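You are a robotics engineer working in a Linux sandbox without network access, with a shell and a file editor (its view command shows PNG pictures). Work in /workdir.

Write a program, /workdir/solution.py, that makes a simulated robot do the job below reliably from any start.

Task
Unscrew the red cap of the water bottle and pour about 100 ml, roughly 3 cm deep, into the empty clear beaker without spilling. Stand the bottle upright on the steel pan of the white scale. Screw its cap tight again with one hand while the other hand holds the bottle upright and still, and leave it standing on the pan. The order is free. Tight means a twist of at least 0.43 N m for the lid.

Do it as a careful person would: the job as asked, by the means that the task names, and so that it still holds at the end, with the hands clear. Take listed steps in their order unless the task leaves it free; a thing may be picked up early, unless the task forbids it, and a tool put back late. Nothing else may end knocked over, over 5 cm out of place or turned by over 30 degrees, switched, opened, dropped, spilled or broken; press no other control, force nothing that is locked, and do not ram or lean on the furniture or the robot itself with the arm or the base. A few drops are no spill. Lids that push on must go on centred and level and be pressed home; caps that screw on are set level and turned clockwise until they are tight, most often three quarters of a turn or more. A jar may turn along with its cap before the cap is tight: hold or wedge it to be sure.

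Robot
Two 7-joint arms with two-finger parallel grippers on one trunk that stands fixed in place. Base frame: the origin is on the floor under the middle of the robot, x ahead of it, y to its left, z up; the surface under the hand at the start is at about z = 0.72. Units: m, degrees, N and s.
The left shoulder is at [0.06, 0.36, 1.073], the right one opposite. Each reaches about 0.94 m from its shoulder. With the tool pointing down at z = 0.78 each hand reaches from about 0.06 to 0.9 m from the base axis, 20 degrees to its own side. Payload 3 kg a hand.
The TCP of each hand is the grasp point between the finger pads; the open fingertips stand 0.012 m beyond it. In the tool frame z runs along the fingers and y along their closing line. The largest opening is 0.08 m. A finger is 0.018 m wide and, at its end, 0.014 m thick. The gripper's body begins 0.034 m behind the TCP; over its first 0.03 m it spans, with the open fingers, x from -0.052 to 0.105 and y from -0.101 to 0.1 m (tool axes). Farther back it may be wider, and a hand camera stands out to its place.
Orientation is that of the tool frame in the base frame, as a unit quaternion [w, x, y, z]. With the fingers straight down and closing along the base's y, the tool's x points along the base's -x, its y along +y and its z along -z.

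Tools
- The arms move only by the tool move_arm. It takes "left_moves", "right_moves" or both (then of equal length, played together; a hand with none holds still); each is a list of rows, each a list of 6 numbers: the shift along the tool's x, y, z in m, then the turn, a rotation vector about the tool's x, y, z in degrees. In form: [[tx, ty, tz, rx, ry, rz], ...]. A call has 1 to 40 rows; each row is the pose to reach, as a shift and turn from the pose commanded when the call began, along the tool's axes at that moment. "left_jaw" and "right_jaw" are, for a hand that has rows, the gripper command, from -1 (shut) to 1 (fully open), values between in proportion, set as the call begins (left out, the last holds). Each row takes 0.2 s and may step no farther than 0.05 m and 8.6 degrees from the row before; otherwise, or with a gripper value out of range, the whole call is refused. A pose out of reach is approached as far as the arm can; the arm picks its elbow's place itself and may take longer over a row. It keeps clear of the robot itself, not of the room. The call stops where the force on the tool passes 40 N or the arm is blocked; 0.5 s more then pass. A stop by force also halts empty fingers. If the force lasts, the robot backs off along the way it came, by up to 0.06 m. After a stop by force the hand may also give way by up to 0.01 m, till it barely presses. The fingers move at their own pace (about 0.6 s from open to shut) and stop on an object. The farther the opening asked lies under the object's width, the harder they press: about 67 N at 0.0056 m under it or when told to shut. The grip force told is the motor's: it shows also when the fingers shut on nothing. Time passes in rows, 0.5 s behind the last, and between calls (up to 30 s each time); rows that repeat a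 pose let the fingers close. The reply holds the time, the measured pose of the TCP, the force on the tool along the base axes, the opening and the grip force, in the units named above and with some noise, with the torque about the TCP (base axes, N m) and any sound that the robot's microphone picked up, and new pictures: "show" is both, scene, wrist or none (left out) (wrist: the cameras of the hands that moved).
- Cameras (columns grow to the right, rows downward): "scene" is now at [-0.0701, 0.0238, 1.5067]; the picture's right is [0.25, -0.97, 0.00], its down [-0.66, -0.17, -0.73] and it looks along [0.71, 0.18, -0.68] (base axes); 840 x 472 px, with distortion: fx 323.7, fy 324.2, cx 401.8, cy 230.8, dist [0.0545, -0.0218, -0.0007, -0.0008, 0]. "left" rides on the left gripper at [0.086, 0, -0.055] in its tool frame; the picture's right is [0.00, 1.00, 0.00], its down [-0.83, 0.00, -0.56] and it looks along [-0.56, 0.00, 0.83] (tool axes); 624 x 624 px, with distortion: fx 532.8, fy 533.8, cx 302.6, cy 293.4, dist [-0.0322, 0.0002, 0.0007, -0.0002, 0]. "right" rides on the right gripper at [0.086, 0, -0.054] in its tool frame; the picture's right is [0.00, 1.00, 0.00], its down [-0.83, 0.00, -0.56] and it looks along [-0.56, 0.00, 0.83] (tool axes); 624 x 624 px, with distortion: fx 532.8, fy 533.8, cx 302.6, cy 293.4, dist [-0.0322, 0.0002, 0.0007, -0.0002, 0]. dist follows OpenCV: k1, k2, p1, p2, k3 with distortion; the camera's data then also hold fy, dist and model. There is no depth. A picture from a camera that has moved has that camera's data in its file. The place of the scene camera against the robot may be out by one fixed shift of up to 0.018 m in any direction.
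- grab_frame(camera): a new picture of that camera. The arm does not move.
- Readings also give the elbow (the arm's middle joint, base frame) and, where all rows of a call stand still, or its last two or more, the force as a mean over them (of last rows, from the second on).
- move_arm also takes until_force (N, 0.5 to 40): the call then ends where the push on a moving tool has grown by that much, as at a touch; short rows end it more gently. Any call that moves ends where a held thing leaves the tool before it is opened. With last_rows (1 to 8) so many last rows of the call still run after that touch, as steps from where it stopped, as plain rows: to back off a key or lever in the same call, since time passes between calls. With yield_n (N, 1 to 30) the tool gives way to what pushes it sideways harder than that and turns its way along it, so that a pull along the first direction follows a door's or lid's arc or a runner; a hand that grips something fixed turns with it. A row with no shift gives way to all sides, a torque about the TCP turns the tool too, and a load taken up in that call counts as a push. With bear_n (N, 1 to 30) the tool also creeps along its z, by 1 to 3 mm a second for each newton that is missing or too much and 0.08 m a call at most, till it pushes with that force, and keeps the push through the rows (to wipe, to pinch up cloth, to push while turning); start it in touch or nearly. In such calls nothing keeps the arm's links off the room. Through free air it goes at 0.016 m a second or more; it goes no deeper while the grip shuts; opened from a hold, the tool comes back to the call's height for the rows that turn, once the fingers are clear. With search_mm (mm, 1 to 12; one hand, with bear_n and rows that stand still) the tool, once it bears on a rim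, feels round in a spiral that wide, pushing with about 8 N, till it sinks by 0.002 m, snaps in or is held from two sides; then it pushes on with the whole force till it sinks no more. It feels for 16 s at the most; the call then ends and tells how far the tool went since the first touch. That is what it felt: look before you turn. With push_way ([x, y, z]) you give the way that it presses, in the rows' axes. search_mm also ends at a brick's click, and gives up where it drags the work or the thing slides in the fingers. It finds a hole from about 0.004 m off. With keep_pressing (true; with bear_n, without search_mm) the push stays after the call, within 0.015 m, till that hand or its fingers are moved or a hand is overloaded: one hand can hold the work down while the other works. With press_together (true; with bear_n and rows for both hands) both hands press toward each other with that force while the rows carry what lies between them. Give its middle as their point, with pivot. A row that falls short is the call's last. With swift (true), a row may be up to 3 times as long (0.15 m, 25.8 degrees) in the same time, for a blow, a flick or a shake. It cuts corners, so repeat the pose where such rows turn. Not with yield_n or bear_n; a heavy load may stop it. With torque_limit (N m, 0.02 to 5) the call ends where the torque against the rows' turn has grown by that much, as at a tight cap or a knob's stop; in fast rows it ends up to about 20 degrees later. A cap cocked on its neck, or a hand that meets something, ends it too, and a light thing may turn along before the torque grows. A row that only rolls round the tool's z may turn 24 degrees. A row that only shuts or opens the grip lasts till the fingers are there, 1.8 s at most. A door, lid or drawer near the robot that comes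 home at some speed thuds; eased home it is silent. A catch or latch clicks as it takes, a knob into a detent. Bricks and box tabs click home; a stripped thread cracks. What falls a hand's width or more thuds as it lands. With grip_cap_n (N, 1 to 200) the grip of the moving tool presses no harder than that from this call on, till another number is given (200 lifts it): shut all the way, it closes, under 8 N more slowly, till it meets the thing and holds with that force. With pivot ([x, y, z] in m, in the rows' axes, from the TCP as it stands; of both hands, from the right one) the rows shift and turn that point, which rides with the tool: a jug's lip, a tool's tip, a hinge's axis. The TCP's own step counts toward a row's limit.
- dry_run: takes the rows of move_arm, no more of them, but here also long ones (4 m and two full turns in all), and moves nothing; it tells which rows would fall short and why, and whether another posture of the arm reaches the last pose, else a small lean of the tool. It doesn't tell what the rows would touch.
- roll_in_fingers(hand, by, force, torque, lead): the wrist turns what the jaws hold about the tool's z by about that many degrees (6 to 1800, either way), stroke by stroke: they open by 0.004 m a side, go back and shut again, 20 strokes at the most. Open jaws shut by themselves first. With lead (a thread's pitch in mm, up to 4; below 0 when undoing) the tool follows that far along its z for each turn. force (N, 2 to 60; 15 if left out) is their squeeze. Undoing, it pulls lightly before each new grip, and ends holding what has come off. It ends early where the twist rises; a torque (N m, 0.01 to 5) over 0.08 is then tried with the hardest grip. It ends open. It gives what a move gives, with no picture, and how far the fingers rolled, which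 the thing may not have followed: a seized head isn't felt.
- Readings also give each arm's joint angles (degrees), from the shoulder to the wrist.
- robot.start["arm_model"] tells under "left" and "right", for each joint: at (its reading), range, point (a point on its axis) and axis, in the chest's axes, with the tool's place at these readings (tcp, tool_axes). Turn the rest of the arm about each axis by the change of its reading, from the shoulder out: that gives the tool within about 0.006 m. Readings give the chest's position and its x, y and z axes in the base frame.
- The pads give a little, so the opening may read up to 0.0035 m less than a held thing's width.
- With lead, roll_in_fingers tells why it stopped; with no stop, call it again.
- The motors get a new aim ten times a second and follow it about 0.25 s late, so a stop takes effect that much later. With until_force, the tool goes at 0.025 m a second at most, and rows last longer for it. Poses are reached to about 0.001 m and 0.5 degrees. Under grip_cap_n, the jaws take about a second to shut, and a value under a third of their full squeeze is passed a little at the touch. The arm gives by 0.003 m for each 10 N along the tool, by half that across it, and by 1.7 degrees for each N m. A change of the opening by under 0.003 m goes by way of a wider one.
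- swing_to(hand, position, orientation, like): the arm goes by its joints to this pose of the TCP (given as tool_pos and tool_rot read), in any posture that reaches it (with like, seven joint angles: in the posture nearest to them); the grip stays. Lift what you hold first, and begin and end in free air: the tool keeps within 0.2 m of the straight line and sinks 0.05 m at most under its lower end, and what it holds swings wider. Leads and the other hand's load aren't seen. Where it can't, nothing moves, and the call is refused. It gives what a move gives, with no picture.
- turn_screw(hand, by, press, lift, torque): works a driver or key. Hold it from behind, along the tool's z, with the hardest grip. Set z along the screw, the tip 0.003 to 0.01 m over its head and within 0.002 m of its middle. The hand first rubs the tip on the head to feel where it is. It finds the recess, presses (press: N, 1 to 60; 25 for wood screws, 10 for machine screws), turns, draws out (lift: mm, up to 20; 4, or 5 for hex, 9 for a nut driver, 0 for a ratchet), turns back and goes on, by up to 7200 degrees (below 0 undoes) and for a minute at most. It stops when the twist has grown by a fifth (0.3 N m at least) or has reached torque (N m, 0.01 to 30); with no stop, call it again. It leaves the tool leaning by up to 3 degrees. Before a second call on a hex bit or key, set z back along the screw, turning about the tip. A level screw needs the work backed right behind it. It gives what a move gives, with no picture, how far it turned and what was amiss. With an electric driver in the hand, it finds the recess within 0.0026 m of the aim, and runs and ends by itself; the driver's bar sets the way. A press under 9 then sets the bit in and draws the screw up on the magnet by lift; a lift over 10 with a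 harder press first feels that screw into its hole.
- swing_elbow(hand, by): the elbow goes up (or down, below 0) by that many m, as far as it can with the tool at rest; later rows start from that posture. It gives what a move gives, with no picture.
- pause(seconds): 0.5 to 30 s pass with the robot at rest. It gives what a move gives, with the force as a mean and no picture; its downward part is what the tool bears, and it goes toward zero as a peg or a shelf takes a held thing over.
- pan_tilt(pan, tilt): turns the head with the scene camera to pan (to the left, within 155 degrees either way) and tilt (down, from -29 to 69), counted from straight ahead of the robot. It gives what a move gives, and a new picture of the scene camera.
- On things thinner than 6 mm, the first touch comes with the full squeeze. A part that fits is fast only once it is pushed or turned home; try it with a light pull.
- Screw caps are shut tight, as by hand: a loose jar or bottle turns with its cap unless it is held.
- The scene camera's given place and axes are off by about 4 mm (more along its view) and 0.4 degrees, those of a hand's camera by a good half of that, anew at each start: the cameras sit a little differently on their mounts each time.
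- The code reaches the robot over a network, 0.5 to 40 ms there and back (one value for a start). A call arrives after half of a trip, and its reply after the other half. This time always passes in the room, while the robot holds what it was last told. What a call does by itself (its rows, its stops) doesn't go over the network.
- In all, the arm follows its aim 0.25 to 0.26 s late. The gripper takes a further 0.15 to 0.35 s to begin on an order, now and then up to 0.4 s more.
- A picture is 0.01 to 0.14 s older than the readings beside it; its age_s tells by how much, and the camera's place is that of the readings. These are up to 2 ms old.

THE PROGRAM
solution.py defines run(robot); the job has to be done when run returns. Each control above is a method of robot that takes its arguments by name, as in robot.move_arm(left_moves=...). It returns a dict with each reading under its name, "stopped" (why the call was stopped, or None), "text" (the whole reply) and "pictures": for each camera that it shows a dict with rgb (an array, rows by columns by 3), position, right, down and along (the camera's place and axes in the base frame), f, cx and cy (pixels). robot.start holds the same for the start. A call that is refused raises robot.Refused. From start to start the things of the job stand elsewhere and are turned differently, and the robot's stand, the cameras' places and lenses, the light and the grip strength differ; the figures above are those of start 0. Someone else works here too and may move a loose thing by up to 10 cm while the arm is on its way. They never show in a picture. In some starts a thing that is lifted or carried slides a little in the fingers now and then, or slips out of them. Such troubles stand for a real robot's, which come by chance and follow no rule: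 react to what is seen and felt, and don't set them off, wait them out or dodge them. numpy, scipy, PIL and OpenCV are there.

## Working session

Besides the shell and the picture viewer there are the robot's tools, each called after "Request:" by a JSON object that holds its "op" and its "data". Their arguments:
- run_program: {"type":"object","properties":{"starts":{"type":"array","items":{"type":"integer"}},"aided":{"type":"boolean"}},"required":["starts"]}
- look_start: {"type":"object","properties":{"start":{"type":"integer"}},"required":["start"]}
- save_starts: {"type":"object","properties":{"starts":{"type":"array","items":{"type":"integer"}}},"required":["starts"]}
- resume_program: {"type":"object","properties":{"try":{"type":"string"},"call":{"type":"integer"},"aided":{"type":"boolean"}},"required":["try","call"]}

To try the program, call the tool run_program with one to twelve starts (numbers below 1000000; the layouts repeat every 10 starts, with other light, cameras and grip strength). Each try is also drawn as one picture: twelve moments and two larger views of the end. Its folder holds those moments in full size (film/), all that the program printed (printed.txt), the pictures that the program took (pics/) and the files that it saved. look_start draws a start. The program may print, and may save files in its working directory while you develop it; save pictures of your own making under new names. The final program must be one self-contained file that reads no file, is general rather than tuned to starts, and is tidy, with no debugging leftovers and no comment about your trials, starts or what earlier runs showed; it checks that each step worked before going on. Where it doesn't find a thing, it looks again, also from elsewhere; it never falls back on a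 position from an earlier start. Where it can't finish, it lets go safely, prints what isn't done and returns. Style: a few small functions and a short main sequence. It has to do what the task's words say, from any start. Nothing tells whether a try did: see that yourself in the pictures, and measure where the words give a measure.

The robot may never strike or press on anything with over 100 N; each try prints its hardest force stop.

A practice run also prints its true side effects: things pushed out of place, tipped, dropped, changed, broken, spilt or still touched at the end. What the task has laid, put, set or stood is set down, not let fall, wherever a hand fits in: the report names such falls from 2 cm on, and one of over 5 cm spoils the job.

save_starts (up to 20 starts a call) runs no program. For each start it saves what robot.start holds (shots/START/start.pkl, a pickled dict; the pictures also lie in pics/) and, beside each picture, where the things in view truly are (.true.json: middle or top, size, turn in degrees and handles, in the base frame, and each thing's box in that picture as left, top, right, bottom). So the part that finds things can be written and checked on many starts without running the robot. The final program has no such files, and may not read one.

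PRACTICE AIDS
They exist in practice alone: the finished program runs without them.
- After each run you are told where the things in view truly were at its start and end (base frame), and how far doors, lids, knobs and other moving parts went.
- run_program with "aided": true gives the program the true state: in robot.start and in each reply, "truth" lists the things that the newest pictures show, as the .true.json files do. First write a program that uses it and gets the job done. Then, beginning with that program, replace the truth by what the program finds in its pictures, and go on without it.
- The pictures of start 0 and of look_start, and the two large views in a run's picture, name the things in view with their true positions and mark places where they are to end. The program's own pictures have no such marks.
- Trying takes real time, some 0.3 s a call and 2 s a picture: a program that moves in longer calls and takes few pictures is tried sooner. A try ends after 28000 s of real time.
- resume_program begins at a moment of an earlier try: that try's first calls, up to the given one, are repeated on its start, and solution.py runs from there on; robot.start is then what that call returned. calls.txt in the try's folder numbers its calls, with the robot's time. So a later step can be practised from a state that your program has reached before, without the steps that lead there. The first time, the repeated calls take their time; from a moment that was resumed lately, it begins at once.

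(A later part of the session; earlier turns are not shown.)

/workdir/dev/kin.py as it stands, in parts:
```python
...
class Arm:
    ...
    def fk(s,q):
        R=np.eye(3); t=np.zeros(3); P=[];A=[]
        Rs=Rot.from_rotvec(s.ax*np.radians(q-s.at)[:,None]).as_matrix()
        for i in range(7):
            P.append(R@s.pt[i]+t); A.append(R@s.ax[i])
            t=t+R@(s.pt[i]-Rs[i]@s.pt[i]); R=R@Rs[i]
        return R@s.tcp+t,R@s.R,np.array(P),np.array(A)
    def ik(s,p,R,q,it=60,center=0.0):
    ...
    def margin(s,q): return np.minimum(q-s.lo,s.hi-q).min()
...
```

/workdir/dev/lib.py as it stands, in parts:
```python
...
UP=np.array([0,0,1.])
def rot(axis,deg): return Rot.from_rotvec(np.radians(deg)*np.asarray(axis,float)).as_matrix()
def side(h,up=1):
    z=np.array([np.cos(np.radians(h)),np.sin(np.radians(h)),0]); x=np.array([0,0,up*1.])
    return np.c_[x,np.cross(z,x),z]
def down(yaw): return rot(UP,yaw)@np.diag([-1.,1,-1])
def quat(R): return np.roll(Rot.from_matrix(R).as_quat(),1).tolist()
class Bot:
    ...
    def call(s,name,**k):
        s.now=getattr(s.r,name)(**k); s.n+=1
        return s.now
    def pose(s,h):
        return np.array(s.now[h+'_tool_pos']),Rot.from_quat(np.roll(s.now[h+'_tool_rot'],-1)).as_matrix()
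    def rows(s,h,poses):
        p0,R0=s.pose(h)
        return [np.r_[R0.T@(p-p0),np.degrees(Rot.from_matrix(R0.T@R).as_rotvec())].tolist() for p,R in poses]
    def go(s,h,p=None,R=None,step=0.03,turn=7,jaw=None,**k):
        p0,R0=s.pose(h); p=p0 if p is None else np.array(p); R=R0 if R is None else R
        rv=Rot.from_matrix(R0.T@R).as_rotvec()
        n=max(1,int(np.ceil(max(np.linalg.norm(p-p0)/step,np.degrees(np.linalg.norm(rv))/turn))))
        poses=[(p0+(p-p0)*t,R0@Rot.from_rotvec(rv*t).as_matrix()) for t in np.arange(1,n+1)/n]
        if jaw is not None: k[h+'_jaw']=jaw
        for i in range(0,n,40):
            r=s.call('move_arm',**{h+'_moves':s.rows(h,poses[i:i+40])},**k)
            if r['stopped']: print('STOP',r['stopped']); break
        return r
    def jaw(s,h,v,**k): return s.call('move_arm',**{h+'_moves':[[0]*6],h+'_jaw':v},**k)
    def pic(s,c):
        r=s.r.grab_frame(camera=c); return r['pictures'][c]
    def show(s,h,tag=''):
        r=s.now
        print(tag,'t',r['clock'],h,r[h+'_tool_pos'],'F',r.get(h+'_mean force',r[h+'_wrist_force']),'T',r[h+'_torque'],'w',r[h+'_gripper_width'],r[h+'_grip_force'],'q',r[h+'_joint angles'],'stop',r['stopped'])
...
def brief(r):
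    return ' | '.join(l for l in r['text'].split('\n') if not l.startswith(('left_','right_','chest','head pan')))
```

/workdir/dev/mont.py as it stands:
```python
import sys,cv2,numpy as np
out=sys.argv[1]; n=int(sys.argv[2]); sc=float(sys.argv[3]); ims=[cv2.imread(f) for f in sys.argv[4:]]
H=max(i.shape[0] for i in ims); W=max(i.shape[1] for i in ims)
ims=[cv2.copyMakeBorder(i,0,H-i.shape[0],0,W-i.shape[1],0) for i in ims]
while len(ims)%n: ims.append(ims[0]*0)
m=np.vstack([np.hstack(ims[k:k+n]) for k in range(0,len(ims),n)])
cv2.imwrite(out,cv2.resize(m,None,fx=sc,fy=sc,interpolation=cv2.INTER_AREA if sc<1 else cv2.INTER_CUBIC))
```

Request:
{"op": "run_program", "data": {"starts": [0], "aided": true}}

```text
start 0: the program ran to its end; ended at 94 s after 24 calls; force stops 0; side effects: water bottle broken; water bottle is still touched; water bottle/cap is still touched; picture: runs/003_start0/film.png
truly, at the start (base frame, m): deionised water bottle middle [0.548, 0.213, 0.841], turned 55.0 degrees; lab beaker middle [0.543, 0.015, 0.767], turned 140.0 degrees; top of the scale pan top [0.489, -0.196, 0.76], turned 95.0 degrees; lid middle [0.548, 0.213, 0.955], turned 55.0 degrees; scale tare button middle [0.594, -0.134, 0.759], slid to -0.0 (shut 0.0, open 0.004); scale pan middle [0.489, -0.196, 0.757], slid to 0.0002 (shut 0.0, open 0.004); counting scale middle [0.519, -0.193, 0.738], turned 95.0 degrees; relay middle [0.69, 0.429, 0.739], turned -92.0 degrees
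truly, at the end (base frame, m): deionised water bottle middle [0.55, 0.213, 0.842], turned 53.0 degrees; lab beaker middle [0.543, 0.015, 0.767], turned 140.0 degrees; top of the scale pan top [0.489, -0.196, 0.76], turned 95.0 degrees; lid middle [0.549, 0.214, 0.965], turned 84.0 degrees; relay middle [0.69, 0.429, 0.739], turned -92.0 degrees; circuit board middle [0.747, 0.04, 0.784], turned -90.0 degrees; stock bin middle [0.715, 0.455, 0.782], turned -90.0 degrees; circuit board middle [0.787, 0.04, 0.784], turned -90.0 degrees; relay middle [0.685, 0.483, 0.739], turned -100.0 degrees; board rack middle [0.792, 0.04, 0.745], turned -90.0 degrees; relay middle [0.77, 0.427, 0.739], turned -76.0 degrees; circuit board middle [0.827, 0.04, 0.784], turned -90.0 degrees; relay middle [0.765, 0.481, 0.739], turned -84.0 degrees; scale tare button middle [0.594, -0.134, 0.759], slid to -0.0 (shut 0.0, open 0.004); counting scale middle [0.519, -0.193, 0.738], turned 95.0 degrees; scale pan middle [0.489, -0.196, 0.757], slid to 0.0002 (shut 0.0, open 0.004)
truly, parts that move: scale tare button slides from 0 (shut) to 4 (open) mm: -0 at the start, -0 to -0 on the way, -0 at the end; scale pan slides from 0 (shut) to 4 (open) mm: 0.2 at the start, 0.2 to 0.2 on the way, 0.2 at the end
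still held
 t 93.8 right [0.5489, 0.213, 0.9685] F [0.8, -0.4, 0.8] T [0.02, 0.01, -0.01] w 0.0342 44.6 q [22.8, 52.7, 44.4, 66.4, -35.6, 74.1, -190.0] stop it has come off its thread and is still held
[{'name': 'deionised water bottle', 'centre': [0.55, 0.213, 0.842], 'size': [0.076, 0.076, 0.243], 'yaw': 53.0, 'tilt': 0, 'foot_top_z': [0.72, 0.963]}, {'name': 'lab beaker', 'centre': [0.543, 0.015, 0.767], 'size': [0.075, 0.071, 0.095], 'yaw': 140.0, 'tilt': 0, 'foot_top_z': [0.72, 0.815]}, {'name': 'top of the scale pan', 'top': [0.489, -0.196, 0.76], 'size': [0.164, 0.154], 'yaw': 95.0}, {'name': 'lid', 'centre': [0.549, 0.214, 0.965], 'size': [0.035, 0.035, 0.022], 'yaw': 84.0, 'tilt': 0, 'foot_top_z': [0.954, 0.976]}, {'name': 'relay', 'centre': [0.69, 0.429, 0.739], 'size': [0.032, 0.05, 0.03], 'yaw': -92.0, 'tilt': 0, 'foot_top_z': [0.724, 0.754]}, {'name': 'circuit board', 'centre': [0.747, 0.04, 0.784], 'size': [0.158, 0.118, 0.02], 'yaw': -90.0, 'tilt': 91, 'foot_top_z': [0.725, 0.843]}, {'name': 'stock bin', 'centre': [0.715, 0.455, 0.782], 'size': [0.15, 0.235, 0.125], 'yaw': -90.0, 'tilt': 0, 'foot_top_z': [0.72, 0.845], 'handles': [[0.601, 0.455, 0.785]]}, {'name': 'circuit board', 'centre': [0.787, 0.04, 0.784], 'size': [0.158, 0.118, 0.02], 'yaw': -90.0, 'tilt': 91, 'foot_top_z': [0.725, 0.843]}, {'name': 'relay', 'centre': [0.685, 0.483, 0.739], 'size': [0.032, 0.05, 0.03], 'yaw': -100.0, 'tilt': 0, 'foot_top_z': [0.724, 0.754]}, {'name': 'board rack', 'centre': [0.792, 0.04, 0.745], 'size': [0.184, 0.14, 0.05], 'yaw': -90.0, 'tilt': 0, 'foot_top_z': [0.72, 0.77]}, {'name': 'relay', 'centre': [0.77, 0.427, 0.739], 'size': [0.032, 0.05, 0.03], 'yaw': -76.0, 'tilt': 0, 'foot_top_z': [0.724, 0.754]}, {'name': 'circuit board', 'centre': [0.827, 0.04, 0.784],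 'size': [0.158, 0.118, 0.02], 'yaw': -90.0, 'tilt': 91, 'foot_top_z': [0.725, 0.843]}, {'name': 'relay', 'centre': [0.765, 0.481, 0.739], 'size': [0.032, 0.05, 0.03], 'yaw': -84.0, 'tilt': 0, 'foot_top_z': [0.724, 0.754]}, {'name': 'scale tare button', 'centre': [0.594, -0.134, 0.759], 'handles': [[0.594, -0.134, 0.763]], 'moves': 'slides', 'axis': [0.0, 0.0, -1.0], 'now': -0.0, 'shut_open': [0.0, 0.004]}, {'name': 'counting scale', 'centre': [0.519, -0.193, 0.738], 'size': [0.17, 0.22, 0.037], 'yaw': 95.0, 'tilt': 0, 'foot_top_z': [0.72, 0.757]}, {'name': 'scale pan', 'centre': [0.489, -0.196, 0.757], 'moves': 'slides', 'axis': [0.0, 0.0, -1.0], 'now': 0.0002, 'shut_open': [0.0, 0.004]}]
```

```bash
cd /workdir/runs/003_start0; grep -v "^\[{" printed.txt | cut -c1-260; cat calls.txt | cut -c1-200 | tail -9; python3 /workdir/dev/mont.py /tmp/m.png 3 0.8 $(ls pics/*right.png | tail -5) $(ls pics/*scene.png | tail -1)
```

```text
1 [-0.16, 0.13, -0.03]
1 [-0.04, 0.16, -0.35]
1 [-0.07, -0.01, 0.01]
3 [-0.08, -0.05, -0.1]
3 [-0.18, 0.0, -0.19]
3 [-0.06, -0.12, -0.09]
10 [-0.03, 0.03, 0.09]
10 [-0.05, 0.0, 0.03]
10 [0.05, -0.07, 0.06]
 t 54.1 left [0.5461, 0.2169, 0.8288] F [-0.7, 0.5, -0.5] T [0.01, -0.01, 0.01] w 0.0797 0.0 q [-7.9, 33.0, 5.2, 142.9, 126.3, 85.2, 1.7] stop None
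 t 55.8 left [0.5459, 0.2167, 0.8291] F [-0.07, -0.11, 0.3] T [0.01, -0.01, 0.04] w 0.0673 45.5 q [-7.9, 33.0, 5.2, 143.0, 126.4, 85.2, 1.5] stop None
 t 58.6 right [0.5492, 0.2127, 1.0492] F [1.1, -1.0, -0.2] T [0.04, -0.03, -0.01] w 0.08 0.0 q [39.8, 42.7, 16.3, 60.0, -11.2, 78.6, 9.3] stop None
 t 59.5 right [0.5485, 0.2143, 1.0005] F [0.6, -0.5, 0.3] T [-0.02, 0.0, 0.0] w 0.08 0.0 q [39.5, 43.9, 16.1, 65.1, -11.6, 72.5, 9.6] stop None
 t 61.1 right [0.5458, 0.2118, 0.9576] F [-0.3, 1.1, -0.3] T [0.0, 0.0, 0.02] w 0.0519 0.1 q [39.1, 44.7, 15.8, 70.0, -12.0, 66.8, 10.1] stop None
 t 62.8 right [0.5462, 0.2117, 0.9581] F [0.31, -0.36, 0.1] T [0.0, -0.03, -0.01] w 0.0337 67.0 q [39.1, 44.7, 15.7, 69.9, -12.1, 66.9, 10.1] stop None
clock: 93.8 | heard: crack | fingers rolled: -390.0 | strokes: 3 | stopped: it has come off its thread and is still held
 t 93.8 right [0.5489, 0.213, 0.9685] F [0.8, -0.4, 0.8] T [0.02, 0.01, -0.01] w 0.0342 44.6 q [22.8, 52.7, 44.4, 66.4, -35.6, 74.1, -190.0] stop it has come off its thread and is still held
16 59.5 s move_arm
17 59.5 s grab_frame
18 61.1 s move_arm
19 61.1 s grab_frame
20 62.8 s move_arm
21 62.8 s grab_frame
22 62.8 s grab_frame
23 93.8 s roll_in_fingers
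24 93.8 s grab_frame
```

View /tmp/m.png

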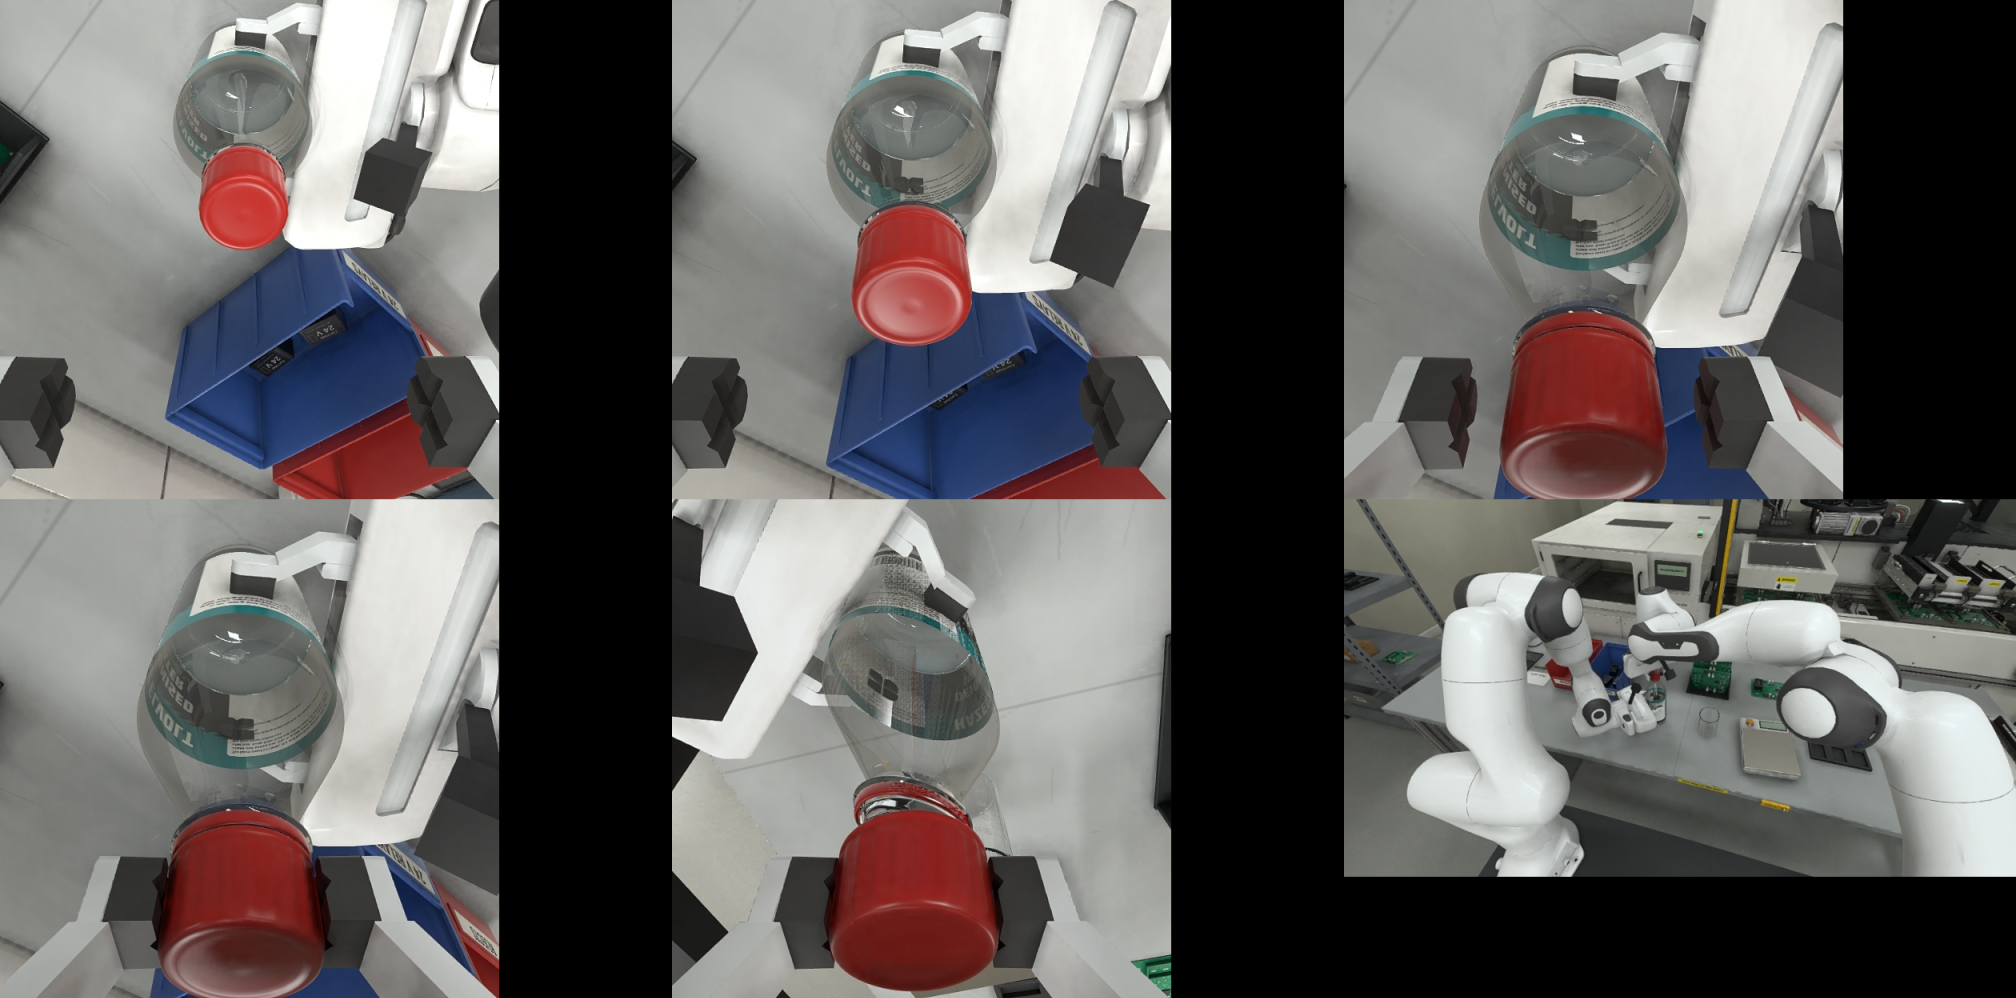

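```bash
cd /workdir/dev; python3 - <<'E'
s=open('lib.py').read()
s=s.replace("""        if jaw is not None: k[h+'_jaw']=jaw
""","""        if jaw is not None: k[h+'_jaw']=jaw
        poses+=poses[-1:]*2
""")
s=s.replace("""    def jaw(s""","""    def fine(s,h,p,R,**k):
        s.go(h,p,R,**k)
        for i in range(4):
            q,Q=s.pose(h); e=np.linalg.norm(q-p); a=np.degrees(Rot.from_matrix(Q.T@R).magnitude())
            print('   err',((q-p)*1000).round(1),round(a,2))
            if e<0.0004 and a<0.25: break
            s.go(h,p,R)
    def jaw(s""")
open('lib.py','w').write(s)
E
cat > e2.py <<'E'
def tr(b):
    b.pic('scene'); r=b.call('pause',seconds=0.5)
    for th in r['truth']:
        if th['name'] in ('lid','deionised water bottle','lab beaker'): print('    ',th)
def run(robot):
    b=Bot(robot)
    B=np.array([0.548,0.213,0.72]); K=np.array([0.543,0.015,0.815])
    R=side(-50)
    r=b.call('swing_to',hand='left',position=(B+UP*0.30-R[:,2]*0.15).tolist(),orientation=quat(R),like=[-30,30,30,138,106,67,2])
    b.fine('left',B+UP*0.11-R[:,2]*0.10,R)
    b.fine('left',B+UP*0.11-R[:,2]*0.004,R,step=0.01); b.show('left')
    r=b.jaw('left',-1,grip_cap_n=35); b.show('left'); b.call('pause',seconds=1); b.show('left')
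    D=down(45)
    b.fine('right',B+UP*0.30,D); b.show('right')
    b.fine('right',B+UP*0.238,D,step=0.01,jaw=0.3); b.show('right')
    b.jaw('right',-1); b.call('pause',seconds=1); b.show('right'); b.show('left');tr(b)
    r=b.call('roll_in_fingers',hand='right',by=-900,force=40,torque=2,lead=-3); print(brief(r)); b.show('right'); b.show('left'); b.pic('right')
    tr(b)
    p,D=b.pose('right')
    b.go('right',p+UP*0.04,D); b.pic('right')
    b.go('right',[0.45,-0.2,1.1],D); b.pic('right'); b.pic('left')
E
cat lib.py e2.py > ../solution.py
```

```text
(no output)
```

Request:
{"op": "run_program", "data": {"starts": [0], "aided": true}}

```text
start 0: the program ran to its end; ended at 68 s after 35 calls; force stops 0; side effects: water bottle is still touched; water bottle/cap is still touched; picture: runs/004_start0/film.png
truly, at the start (base frame, m): deionised water bottle middle [0.548, 0.213, 0.841], turned 55.0 degrees; lab beaker middle [0.543, 0.015, 0.767], turned 140.0 degrees; top of the scale pan top [0.489, -0.196, 0.76], turned 95.0 degrees; lid middle [0.548, 0.213, 0.955], turned 55.0 degrees; scale tare button middle [0.594, -0.134, 0.759], slid to -0.0 (shut 0.0, open 0.004); scale pan middle [0.489, -0.196, 0.757], slid to 0.0002 (shut 0.0, open 0.004); counting scale middle [0.519, -0.193, 0.738], turned 95.0 degrees; relay middle [0.69, 0.429, 0.739], turned -92.0 degrees
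truly, at the end (base frame, m): deionised water bottle middle [0.548, 0.213, 0.842], turned 55.0 degrees; lab beaker middle [0.543, 0.015, 0.767], turned 140.0 degrees; top of the scale pan top [0.489, -0.196, 0.76], turned 95.0 degrees; lid middle [0.451, -0.198, 1.097], turned 84.0 degrees; relay middle [0.69, 0.429, 0.739], turned -92.0 degrees; circuit board middle [0.747, 0.04, 0.784], turned -90.0 degrees; stock bin middle [0.715, 0.455, 0.782], turned -90.0 degrees; circuit board middle [0.787, 0.04, 0.784], turned -90.0 degrees; relay middle [0.685, 0.483, 0.739], turned -100.0 degrees; board rack middle [0.792, 0.04, 0.745], turned -90.0 degrees; relay middle [0.77, 0.427, 0.739], turned -76.0 degrees; circuit board middle [0.827, 0.04, 0.784], turned -90.0 degrees; scale pan middle [0.489, -0.196, 0.757], slid to 0.0002 (shut 0.0, open 0.004); relay middle [0.765, 0.481, 0.739], turned -84.0 degrees; scale tare button middle [0.594, -0.134, 0.759], slid to -0.0 (shut 0.0, open 0.004); counting scale middle [0.519, -0.193, 0.738], turned 95.0 degrees
truly, parts that move: scale tare button slides from 0 (shut) to 4 (open) mm: -0 at the start, -0 to -0 on the way, -0 at the end; scale pan slides from 0 (shut) to 4 (open) mm: 0.2 at the start, 0.2 to 0.2 on the way, 0.2 at the end

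 t 18.4 left [0.5452, 0.2162, 0.83] F [-0.26, 0.02, 0.44] T [-0.01, -0.02, 0.02] w 0.0715 29.8 q [-7.2, 32.6, 4.8, 143.3, 126.7, 85.2, 1.7] stop None
 t 19.9 left [0.5453, 0.2163, 0.8301] F [0.3, 0.19, 0.05] T [0.0, -0.04, 0.04] w 0.0687 30.6 q [-7.2, 32.6, 4.8, 143.2, 126.7, 85.2, 1.7] stop None
   err [0.1 0.3 0.2] 0.26
   err [-0.1  0.2  0. ] 0.51
   err [ 0.1 -0.4 -0.2] 0.26
   err [ 0.1 -0.3 -0.3] 0.26
 t 27.8 right [0.5478, 0.2137, 1.0199] F [-0.09, -0.05, -0.18] T [-0.01, -0.01, 0.0] w 0.08 0.0 q [39.8, 43.6, 16.1, 62.6, -11.5, 75.7, 9.5] stop None
   err [ 0.4 -0.1 -0.3] 0.45
   err [ 0.4 -0.1 -0.3] 0.12
   err [-0.8  0.5 -0.6] 0.26
   err [-0.4 -0.2  0.7] 0.39
 t 34.6 right [0.5484, 0.2127, 0.9581] F [-0.06, 0.0, -0.46] T [0.01, -0.01, 0.0] w 0.0517 0.0 q [39.1, 45.1, 15.7, 69.2, -12.0, 67.0, 10.0] stop None
 t 37.2 right [0.5482, 0.2128, 0.9582] F [-0.68, 0.7, 0.29] T [-0.01, 0.07, 0.1] w 0.0337 67.2 q [39.1, 45.2, 15.7, 69.1, -12.0, 67.2, 9.8] stop None
 t 37.2 left [0.5453, 0.2162, 0.8302] F [0.45, -0.47, 0.09] T [-0.05, 0.02, -0.04] w 0.0687 29.5 q [-7.2, 32.6, 4.8, 143.2, 126.5, 85.1, 1.8] stop None
     {'name': 'deionised water bottle', 'centre': [0.548, 0.213, 0.842], 'size': [0.076, 0.076, 0.243], 'yaw': 55.0, 'tilt': 0, 'foot_top_z': [0.72, 0.963]}
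     {'name': 'lab beaker', 'centre': [0.543, 0.015, 0.767], 'size': [0.075, 0.071, 0.095], 'yaw': 140.0, 'tilt': 0, 'foot_top_z': [0.72, 0.815]}
     {'name': 'lid', 'centre': [0.548, 0.213, 0.956], 'size': [0.035, 0.035, 0.022], 'yaw': 55.0, 'tilt': 0, 'foot_top_z': [0.944, 0.967]}
clock: 61.8 | fingers rolled: -390.0 | strokes: 3 | stopped: it has come off its thread and is still held
 t 61.8 right [0.5474, 0.2127, 0.9667] F [0.0, -0.1, 0.0] T [0.0, 0.05, 0.03] w 0.0337 37.4 q [22.0, 52.3, 44.9, 67.8, -35.6, 72.9, -190.0] stop it has come off its thread and is still held
 t 61.8 left [0.5454, 0.2167, 0.83] F [-0.9, 0.6, 0.5] T [-0.04, -0.05, -0.01] w 0.0674 29.9 q [-7.3, 32.7, 4.8, 143.2, 126.6, 85.3, 1.7] stop it has come off its thread and is still held
     {'name': 'deionised water bottle', 'centre': [0.548, 0.213, 0.842], 'size': [0.076, 0.076, 0.243], 'yaw': 55.0, 'tilt': 0, 'foot_top_z': [0.72, 0.963]}
     {'name': 'lab beaker', 'centre': [0.543, 0.015, 0.767], 'size': [0.075, 0.071, 0.095], 'yaw': 140.0, 'tilt': 0, 'foot_top_z': [0.72, 0.815]}
     {'name': 'lid', 'centre': [0.547, 0.213, 0.964], 'size': [0.035, 0.035, 0.022], 'yaw': 84.0, 'tilt': 0, 'foot_top_z': [0.953, 0.975]}
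```

```bash
cd /workdir/runs/004_start0; cat printed.txt | cut -c1-230;  cat calls.txt | tail -3; python3 /workdir/dev/mont.py /tmp/m.png 3 0.8 $(ls pics/*right.png | tail -3) 
```

```text
   err [-1.5 -0.3  0.9] 0.09
   err [ 0.3  0.3 -0.2] 0.12
   err [ 0.3  0.3 -0.2] 0.41
   err [ 0.3  0.3 -0.3] 0.12
   err [-0.7 -1.7 -0.3] 0.12
   err [ 0.3 -0.9  0. ] 0.41
   err [ 0.2  0.3 -0.1] 0.5
   err [ 0.2  0.3 -0.1] 0.12
 t 16.3 left [0.5456, 0.2164, 0.8299] F [-0.12, 0.17, 0.01] T [-0.05, -0.02, 0.0] w 0.0797 0.0 q [-7.3, 32.8, 4.8, 143.1, 126.6, 85.5, 1.7] stop None
 t 18.4 left [0.5452, 0.2162, 0.83] F [-0.26, 0.02, 0.44] T [-0.01, -0.02, 0.02] w 0.0715 29.8 q [-7.2, 32.6, 4.8, 143.3, 126.7, 85.2, 1.7] stop None
 t 19.9 left [0.5453, 0.2163, 0.8301] F [0.3, 0.19, 0.05] T [0.0, -0.04, 0.04] w 0.0687 30.6 q [-7.2, 32.6, 4.8, 143.2, 126.7, 85.2, 1.7] stop None
   err [0.1 0.3 0.2] 0.26
   err [-0.1  0.2  0. ] 0.51
   err [ 0.1 -0.4 -0.2] 0.26
   err [ 0.1 -0.3 -0.3] 0.26
 t 27.8 right [0.5478, 0.2137, 1.0199] F [-0.09, -0.05, -0.18] T [-0.01, -0.01, 0.0] w 0.08 0.0 q [39.8, 43.6, 16.1, 62.6, -11.5, 75.7, 9.5] stop None
   err [ 0.4 -0.1 -0.3] 0.45
   err [ 0.4 -0.1 -0.3] 0.12
   err [-0.8  0.5 -0.6] 0.26
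   err [-0.4 -0.2  0.7] 0.39
 t 34.6 right [0.5484, 0.2127, 0.9581] F [-0.06, 0.0, -0.46] T [0.01, -0.01, 0.0] w 0.0517 0.0 q [39.1, 45.1, 15.7, 69.2, -12.0, 67.0, 10.0] stop None
 t 37.2 right [0.5482, 0.2128, 0.9582] F [-0.68, 0.7, 0.29] T [-0.01, 0.07, 0.1] w 0.0337 67.2 q [39.1, 45.2, 15.7, 69.1, -12.0, 67.2, 9.8] stop None
 t 37.2 left [0.5453, 0.2162, 0.8302] F [0.45, -0.47, 0.09] T [-0.05, 0.02, -0.04] w 0.0687 29.5 q [-7.2, 32.6, 4.8, 143.2, 126.5, 85.1, 1.8] stop None
     {'name': 'deionised water bottle', 'centre': [0.548, 0.213, 0.842], 'size': [0.076, 0.076, 0.243], 'yaw': 55.0, 'tilt': 0, 'foot_top_z': [0.72, 0.963]}
     {'name': 'lab beaker', 'centre': [0.543, 0.015, 0.767], 'size': [0.075, 0.071, 0.095], 'yaw': 140.0, 'tilt': 0, 'foot_top_z': [0.72, 0.815]}
     {'name': 'lid', 'centre': [0.548, 0.213, 0.956], 'size': [0.035, 0.035, 0.022], 'yaw': 55.0, 'tilt': 0, 'foot_top_z': [0.944, 0.967]}
clock: 61.8 | fingers rolled: -390.0 | strokes: 3 | stopped: it has come off its thread and is still held
 t 61.8 right [0.5474, 0.2127, 0.9667] F [0.0, -0.1, 0.0] T [0.0, 0.05, 0.03] w 0.0337 37.4 q [22.0, 52.3, 44.9, 67.8, -35.6, 72.9, -190.0] stop it has come off its thread and is still held
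 t 61.8 left [0.5454, 0.2167, 0.83] F [-0.9, 0.6, 0.5] T [-0.04, -0.05, -0.01] w 0.0674 29.9 q [-7.3, 32.7, 4.8, 143.2, 126.6, 85.3, 1.7] stop it has come off its thread and is still held
     {'name': 'deionised water bottle', 'centre': [0.548, 0.213, 0.842], 'size': [0.076, 0.076, 0.243], 'yaw': 55.0, 'tilt': 0, 'foot_top_z': [0.72, 0.963]}
     {'name': 'lab beaker', 'centre': [0.543, 0.015, 0.767], 'size': [0.075, 0.071, 0.095], 'yaw': 140.0, 'tilt': 0, 'foot_top_z': [0.72, 0.815]}
     {'name': 'lid', 'centre': [0.547, 0.213, 0.964], 'size': [0.035, 0.035, 0.022], 'yaw': 84.0, 'tilt': 0, 'foot_top_z': [0.953, 0.975]}
33 68.3 s move_arm
34 68.3 s grab_frame
35 68.3 s grab_frame
```

View /tmp/m.png

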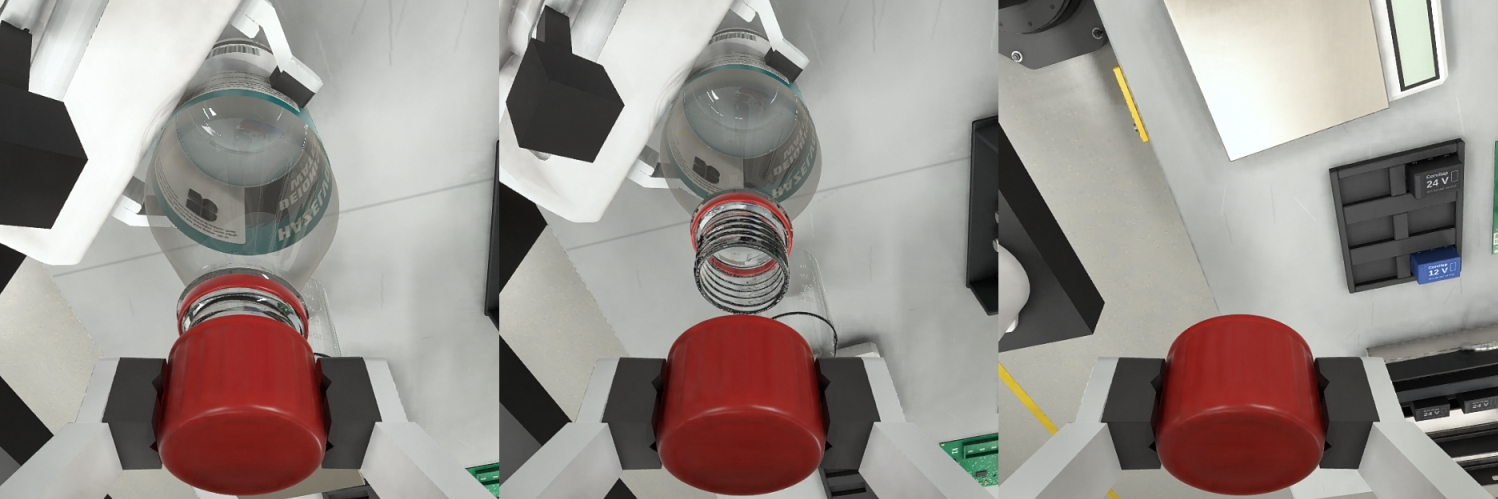

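```bash
cd /workdir/dev; cat >> lib.py <<'E'
def tr(b,names=('lid','deionised water bottle','lab beaker')):
    b.pic('scene'); r=b.call('pause',seconds=0.5)
    for th in r['truth']:
        if th['name'] in names: print('    ',{k:v for k,v in th.items() if k not in('size',)})
def lookat(target,h,elev,dist):
    R=rot(UP,h)@rot([0,1,0],-(90-elev-34.2))@np.diag([-1.,1,-1])
    cam=target-R@np.array([-0.562,0,0.827])*dist
    return cam-R@np.array([0.086,0,-0.055]),R
def path(b,h,poses,**k):
    r=b.call('move_arm',**{h+'_moves':b.rows(h,poses)},**k)
    if r['stopped']: print('STOP',r['stopped'])
    return r
E
cat > e3.py <<'E'
def run(robot):
    b=Bot(robot)
    K=np.array([0.543,0.015,0.815])
    p,R=b.pose('left'); R=side(-50)
    pr,Rr=lookat(K+[0,0,-0.02],100,40,0.3)
    b.go('right',pr,Rr); b.show('right')
    b.go('left',p+UP*0.03,R,step=0.01)
    b.call('pause',seconds=20); b.show('left','w0'); w0=b.now['left_mean force'][2]
    lip=np.array([0.133,0.013,0.004]); u=R[:,1]
    def at(t):
        Q=R@rot(UP,t)
        back=np.interp(t,[0,40,65,75],[0.11,0.06,0.02,0.012]); z=np.interp(t,[0,40,65,75],[0.18,0.12,0.05,0.025])
        return K-u*back+UP*z-Q@lip,Q
    b.go('left',*at(0),step=0.015)
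    path(b,'left',[at(t) for t in np.r_[np.linspace(0,75,30)[1:],75,75]]); b.show('left'); b.pic('right'); tr(b)
    for t in range(76,96):
        path(b,'left',[at(t)]*3)
        b.call('pause',seconds=2); f1=b.now['left_mean force'][2]
        r=b.call('pause',seconds=8); f=b.now['left_mean force'][2]
        q,Q=b.pose('left')
        print(t,round(np.degrees(np.arccos(Q[2,0])),2),f1,f,'ml',round((f-w0)*102),brief(r),b.now['left_torque'],b.now['left_gripper_width'])
        if f-w0>0.15: b.pic('right')
        if f-w0>0.9: break
    tr(b); b.pic('left')
    path(b,'left',[at(x) for x in np.r_[np.linspace(t,0,36)[1:],0,0]])
    b.go('left',p+UP*0.01,R,step=0.015)
    b.call('pause',seconds=20); b.show('left','w1'); b.pic('right'); b.pic('left')
    b.go('left',p,R,step=0.003); tr(b)
E
cat lib.py e3.py > ../solution.py
```

```text
(no output)
```

Request:
{"op": "resume_program", "data": {"try": "004_start0", "call": 33, "aided": true}}

```text
start 0: the program ran to its end; ended at 154 s after 23 calls; force stops 2, the hardest at 40 N; side effects: water bottle is still touched; water bottle/cap is still touched; picture: runs/005_start0/film.png
truly, at the start (base frame, m): deionised water bottle middle [0.548, 0.213, 0.841], turned 55.0 degrees; lab beaker middle [0.543, 0.015, 0.767], turned 140.0 degrees; top of the scale pan top [0.489, -0.196, 0.76], turned 95.0 degrees; lid middle [0.548, 0.213, 0.955], turned 55.0 degrees; scale tare button middle [0.594, -0.134, 0.759], slid to -0.0 (shut 0.0, open 0.004); scale pan middle [0.489, -0.196, 0.757], slid to 0.0002 (shut 0.0, open 0.004); counting scale middle [0.519, -0.193, 0.738], turned 95.0 degrees; relay middle [0.69, 0.429, 0.739], turned -92.0 degrees
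truly, at the end (base frame, m): deionised water bottle middle [0.547, 0.213, 0.842], turned 55.0 degrees; lab beaker middle [0.543, 0.015, 0.767], turned 140.0 degrees; top of the scale pan top [0.489, -0.196, 0.76], turned 95.0 degrees; lid middle [0.566, -0.115, 0.955], turned -69.0 degrees; scale tare button middle [0.594, -0.134, 0.759], slid to -0.0 (shut 0.0, open 0.004); scale pan middle [0.489, -0.196, 0.757], slid to 0.0002 (shut 0.0, open 0.004); counting scale middle [0.519, -0.193, 0.738], turned 95.0 degrees; relay middle [0.69, 0.429, 0.739], turned -92.0 degrees; circuit board middle [0.757, 0.042, 0.784], turned -95.0 degrees; stock bin middle [0.715, 0.455, 0.782], turned -90.0 degrees; relay middle [0.685, 0.483, 0.739], turned -100.0 degrees; circuit board middle [0.796, 0.038, 0.784], turned -95.0 degrees; relay middle [0.77, 0.427, 0.739], turned -76.0 degrees; board rack middle [0.802, 0.038, 0.745], turned -95.0 degrees; relay middle [0.623, -0.368, 0.738], turned -90.0 degrees; relay middle [0.834, -0.168, 0.737], turned -90.0 degrees
truly, parts that move: scale tare button slides from 0 (shut) to 4 (open) mm: -0 at the start, -0 to -0 on the way, -0 at the end; scale pan slides from 0 (shut) to 4 (open) mm: 0.2 at the start, 0.2 to 0.2 on the way, 0.2 at the end
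 t 73.9 right [0.5665, -0.1154, 0.9586] F [0.22, 0.19, -0.37] T [-0.03, 0.02, -0.02] w 0.0334 65.6 q [-36.6, 18.6, 60.4, 125.9, -1.0, 41.5, -77.3] stop None
w0 t 96.1 left [0.5444, 0.2167, 0.8594] F [-0.02, 0.0, -3.22] T [-0.01, 0.02, 0.0] w 0.0669 30.4 q [-7.7, 27.1, 5.5, 145.9, 126.9, 84.0, 4.1] stop None
STOP stopped in row 31 (left hand): the force on the tool passed its limit at 40 N (the readings are from after the stop); the commanded pose is now the measured one
 t 105.6 left [0.6499, 0.1091, 0.82] F [-3.17, 2.22, 8.96] T [0.7, 0.64, -0.11] w 0.0669 30.7 q [13.3, 41.7, -0.4, 122.2, 141.7, 77.0, -64.3] stop stopped in row 31 (left hand): the force on the tool passed its limit at 40 N (the readings are from after the stop); the commanded pose is now the measured one
     {'name': 'deionised water bottle', 'centre': [0.645, 0.098, 0.823], 'yaw': 83.0, 'tilt': 74, 'foot_top_z': [0.745, 0.901]}
     {'name': 'lab beaker', 'centre': [0.543, 0.015, 0.767], 'yaw': 140.0, 'tilt': 0, 'foot_top_z': [0.72, 0.815]}
     {'name': 'lid', 'centre': [0.566, -0.115, 0.955], 'yaw': -69.0, 'tilt': 16, 'foot_top_z': [0.939, 0.971]}
76 76.05 -1.91 -1.85 ml 140 clock: 118.7 | stops so far: 2, the hardest at 40 N [-0.01, 0.14, 0.01] 0.0669
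     {'name': 'deionised water bottle', 'centre': [0.645, 0.099, 0.824], 'yaw': 88.0, 'tilt': 76, 'foot_top_z': [0.749, 0.898]}
     {'name': 'lab beaker', 'centre': [0.543, 0.015, 0.767], 'yaw': 140.0, 'tilt': 0, 'foot_top_z': [0.72, 0.815]}
     {'name': 'lid', 'centre': [0.566, -0.115, 0.955], 'yaw': -69.0, 'tilt': 16, 'foot_top_z': [0.939, 0.971]}
w1 t 151.3 left [0.5442, 0.2154, 0.841] F [0.01, -0.01, -3.22] T [0.02, -0.01, 0.0] w 0.0669 29.8 q [-7.6, 30.4, 5.4, 144.4, 126.8, 84.4, 2.7] stop None
     {'name': 'deionised water bottle', 'centre': [0.547, 0.213, 0.842], 'yaw': 55.0, 'tilt': 0, 'foot_top_z': [0.72, 0.963]}
     {'name': 'lab beaker', 'centre': [0.543, 0.015, 0.767], 'yaw': 140.0, 'tilt': 0, 'foot_top_z': [0.72, 0.815]}
     {'name': 'lid', 'centre': [0.566, -0.115, 0.955], 'yaw': -69.0, 'tilt': 16, 'foot_top_z': [0.939, 0.971]}
```

```bash
cd /workdir/dev; cat > k2.py <<'E'
from kin import *
st=pickle.load(open('../shots/0/start.pkl','rb'))
a=Arm(st,'left'); S=np.array([.06,.36,0])
seeds=[[-18,33,12,139,111,80,5],[-50,55,50,130,130,60,-30],[-40,20,20,155,80,70,0]]
for z,roll in ((0.83,0),(0.92,0),(0.85,-95)):
    print('z',z,'roll',roll,' cols: delta; entries margin/elbow z')
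    ds=range(-10,-111,-10)
    print('      ',' '.join(f'{d:7d}' for d in ds))
    for rho in (0.25,0.3,0.35,0.4,0.45,0.5,0.6,0.7,0.75,0.8):
        out=[]
        for d in ds:
            best=None
            p=S+[rho*np.cos(-.4),rho*np.sin(-.4),z]; R=side(np.degrees(-.4)+d)@rot([0,0,1],roll)
            for s in seeds:
                s=np.array(s,float); s[6]-=roll
                q,e=a.ik(p,R,s,it=50,center=100)
                if e<1e-3 and q[4]>0 and (best is None or a.margin(q)>a.margin(best)): best=q
            out.append('      -' if best is None else f'{a.margin(best):3.0f}/{a.fk(best)[2][3][2]*100:3.0f}')
        print(f'{rho:5.2f} ',' '.join(out))
E
python3 k2.py
```

```text
z 0.83 roll 0  cols: delta; entries margin/elbow z
           -10     -20     -30     -40     -50     -60     -70     -80     -90    -100    -110
 0.25        -       -   3/129   6/130  10/131  14/131  18/131  22/130  26/130  30/130  34/129
 0.30    2/124   4/126   7/128  10/130  14/131  18/131  23/130  27/130  32/129  37/129  42/128
 0.35    7/123   9/126  11/127  15/128  19/130  23/130  28/130  34/129  39/128  44/127  50/126
 0.40   13/122  15/125  17/127  21/127  25/128  29/130  35/129  40/128  46/127  52/126  55/124
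 0.45   19/121  21/124  24/126  27/126  31/127  36/128  42/128  48/126  54/125  54/124  50/122
 0.50   25/121  29/123  31/125  35/125  39/125  43/127  49/126  56/125  52/123  49/121  45/119
 0.60   18/121  30/121  42/122  51/124  55/125  53/123  50/122  46/120  42/118  36/115  30/111
 0.70   14/119  28/119  42/119  47/121  46/120  43/118  39/116  33/113  25/108       -       -
 0.75   13/117  29/117  41/118  42/118  40/117  36/115  31/112  22/107       -       -       -
 0.80   14/115  31/114  37/115  36/115  33/113  27/110  17/104       -       -       -       -
z 0.92 roll 0  cols: delta; entries margin/elbow z
           -10     -20     -30     -40     -50     -60     -70     -80     -90    -100    -110
 0.25        -       -       -       -       -   4/138   9/138  14/137  19/136  24/136  28/135
 0.30        -       -       -       -   3/138   9/138  14/137  20/136  25/135  31/135  36/134
 0.35        -       -       -   4/137   9/137  15/137  21/136  26/135  32/134  38/133  44/132
 0.40    4/129   6/132   8/135  12/136  16/135  21/136  27/135  33/134  40/133  46/131  52/130
 0.45   12/129  14/131  16/133  20/134  24/133  29/135  35/134  41/132  48/131  55/130  62/128
 0.50   15/128  22/130  25/131  28/132  32/132  36/133  43/132  49/131  56/129  61/127  56/125
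 0.60   10/127  24/128  39/128  45/128  49/128  54/129  60/128  58/126  53/124  48/121  41/118
 0.70    9/125  24/125  41/125  52/124  58/126  54/124  50/122  44/119  37/115  27/109       -
 0.75    9/123  26/122  43/122  51/123  51/123  48/121  42/118  35/114  23/107       -       -
 0.80   10/120  28/119  43/120  47/121  44/119  39/116  32/112  14/102       -       -       -
z 0.85 roll -95  cols: delta; entries margin/elbow z
           -10     -20     -30     -40     -50     -60     -70     -80     -90    -100    -110
 0.25        -       -       -   3/133   7/133  11/133  16/132  20/132  24/131  23/131  23/130
 0.30        -   1/128   4/130   7/131  11/133  16/133  21/132  21/131  20/131  19/130  18/129
 0.35    4/124   6/127   9/129  12/130  16/132  21/132  19/131  17/131  15/130  14/129  14/128
 0.40   11/122  13/125  16/127  19/128  22/129  19/131  15/130  12/129  11/128  10/127   9/126
 0.45   18/121  20/124  23/125  26/127  21/128  15/130  11/129   8/128   6/127   5/125   4/124
 0.50   24/120  28/122  30/124  28/125  18/127  11/129   7/128   3/126   1/125       -       -
 0.60   18/120  31/120  35/121  22/122  11/123   3/124       -       -       -       -       -
 0.70   15/118  30/117  27/118  12/119   1/119       -       -       -       -       -       -
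 0.75   15/116  32/115  21/116   6/117       -       -       -       -       -       -       -
 0.80   16/114  30/114  13/114       -       -       -       -       -       -       -       -
```

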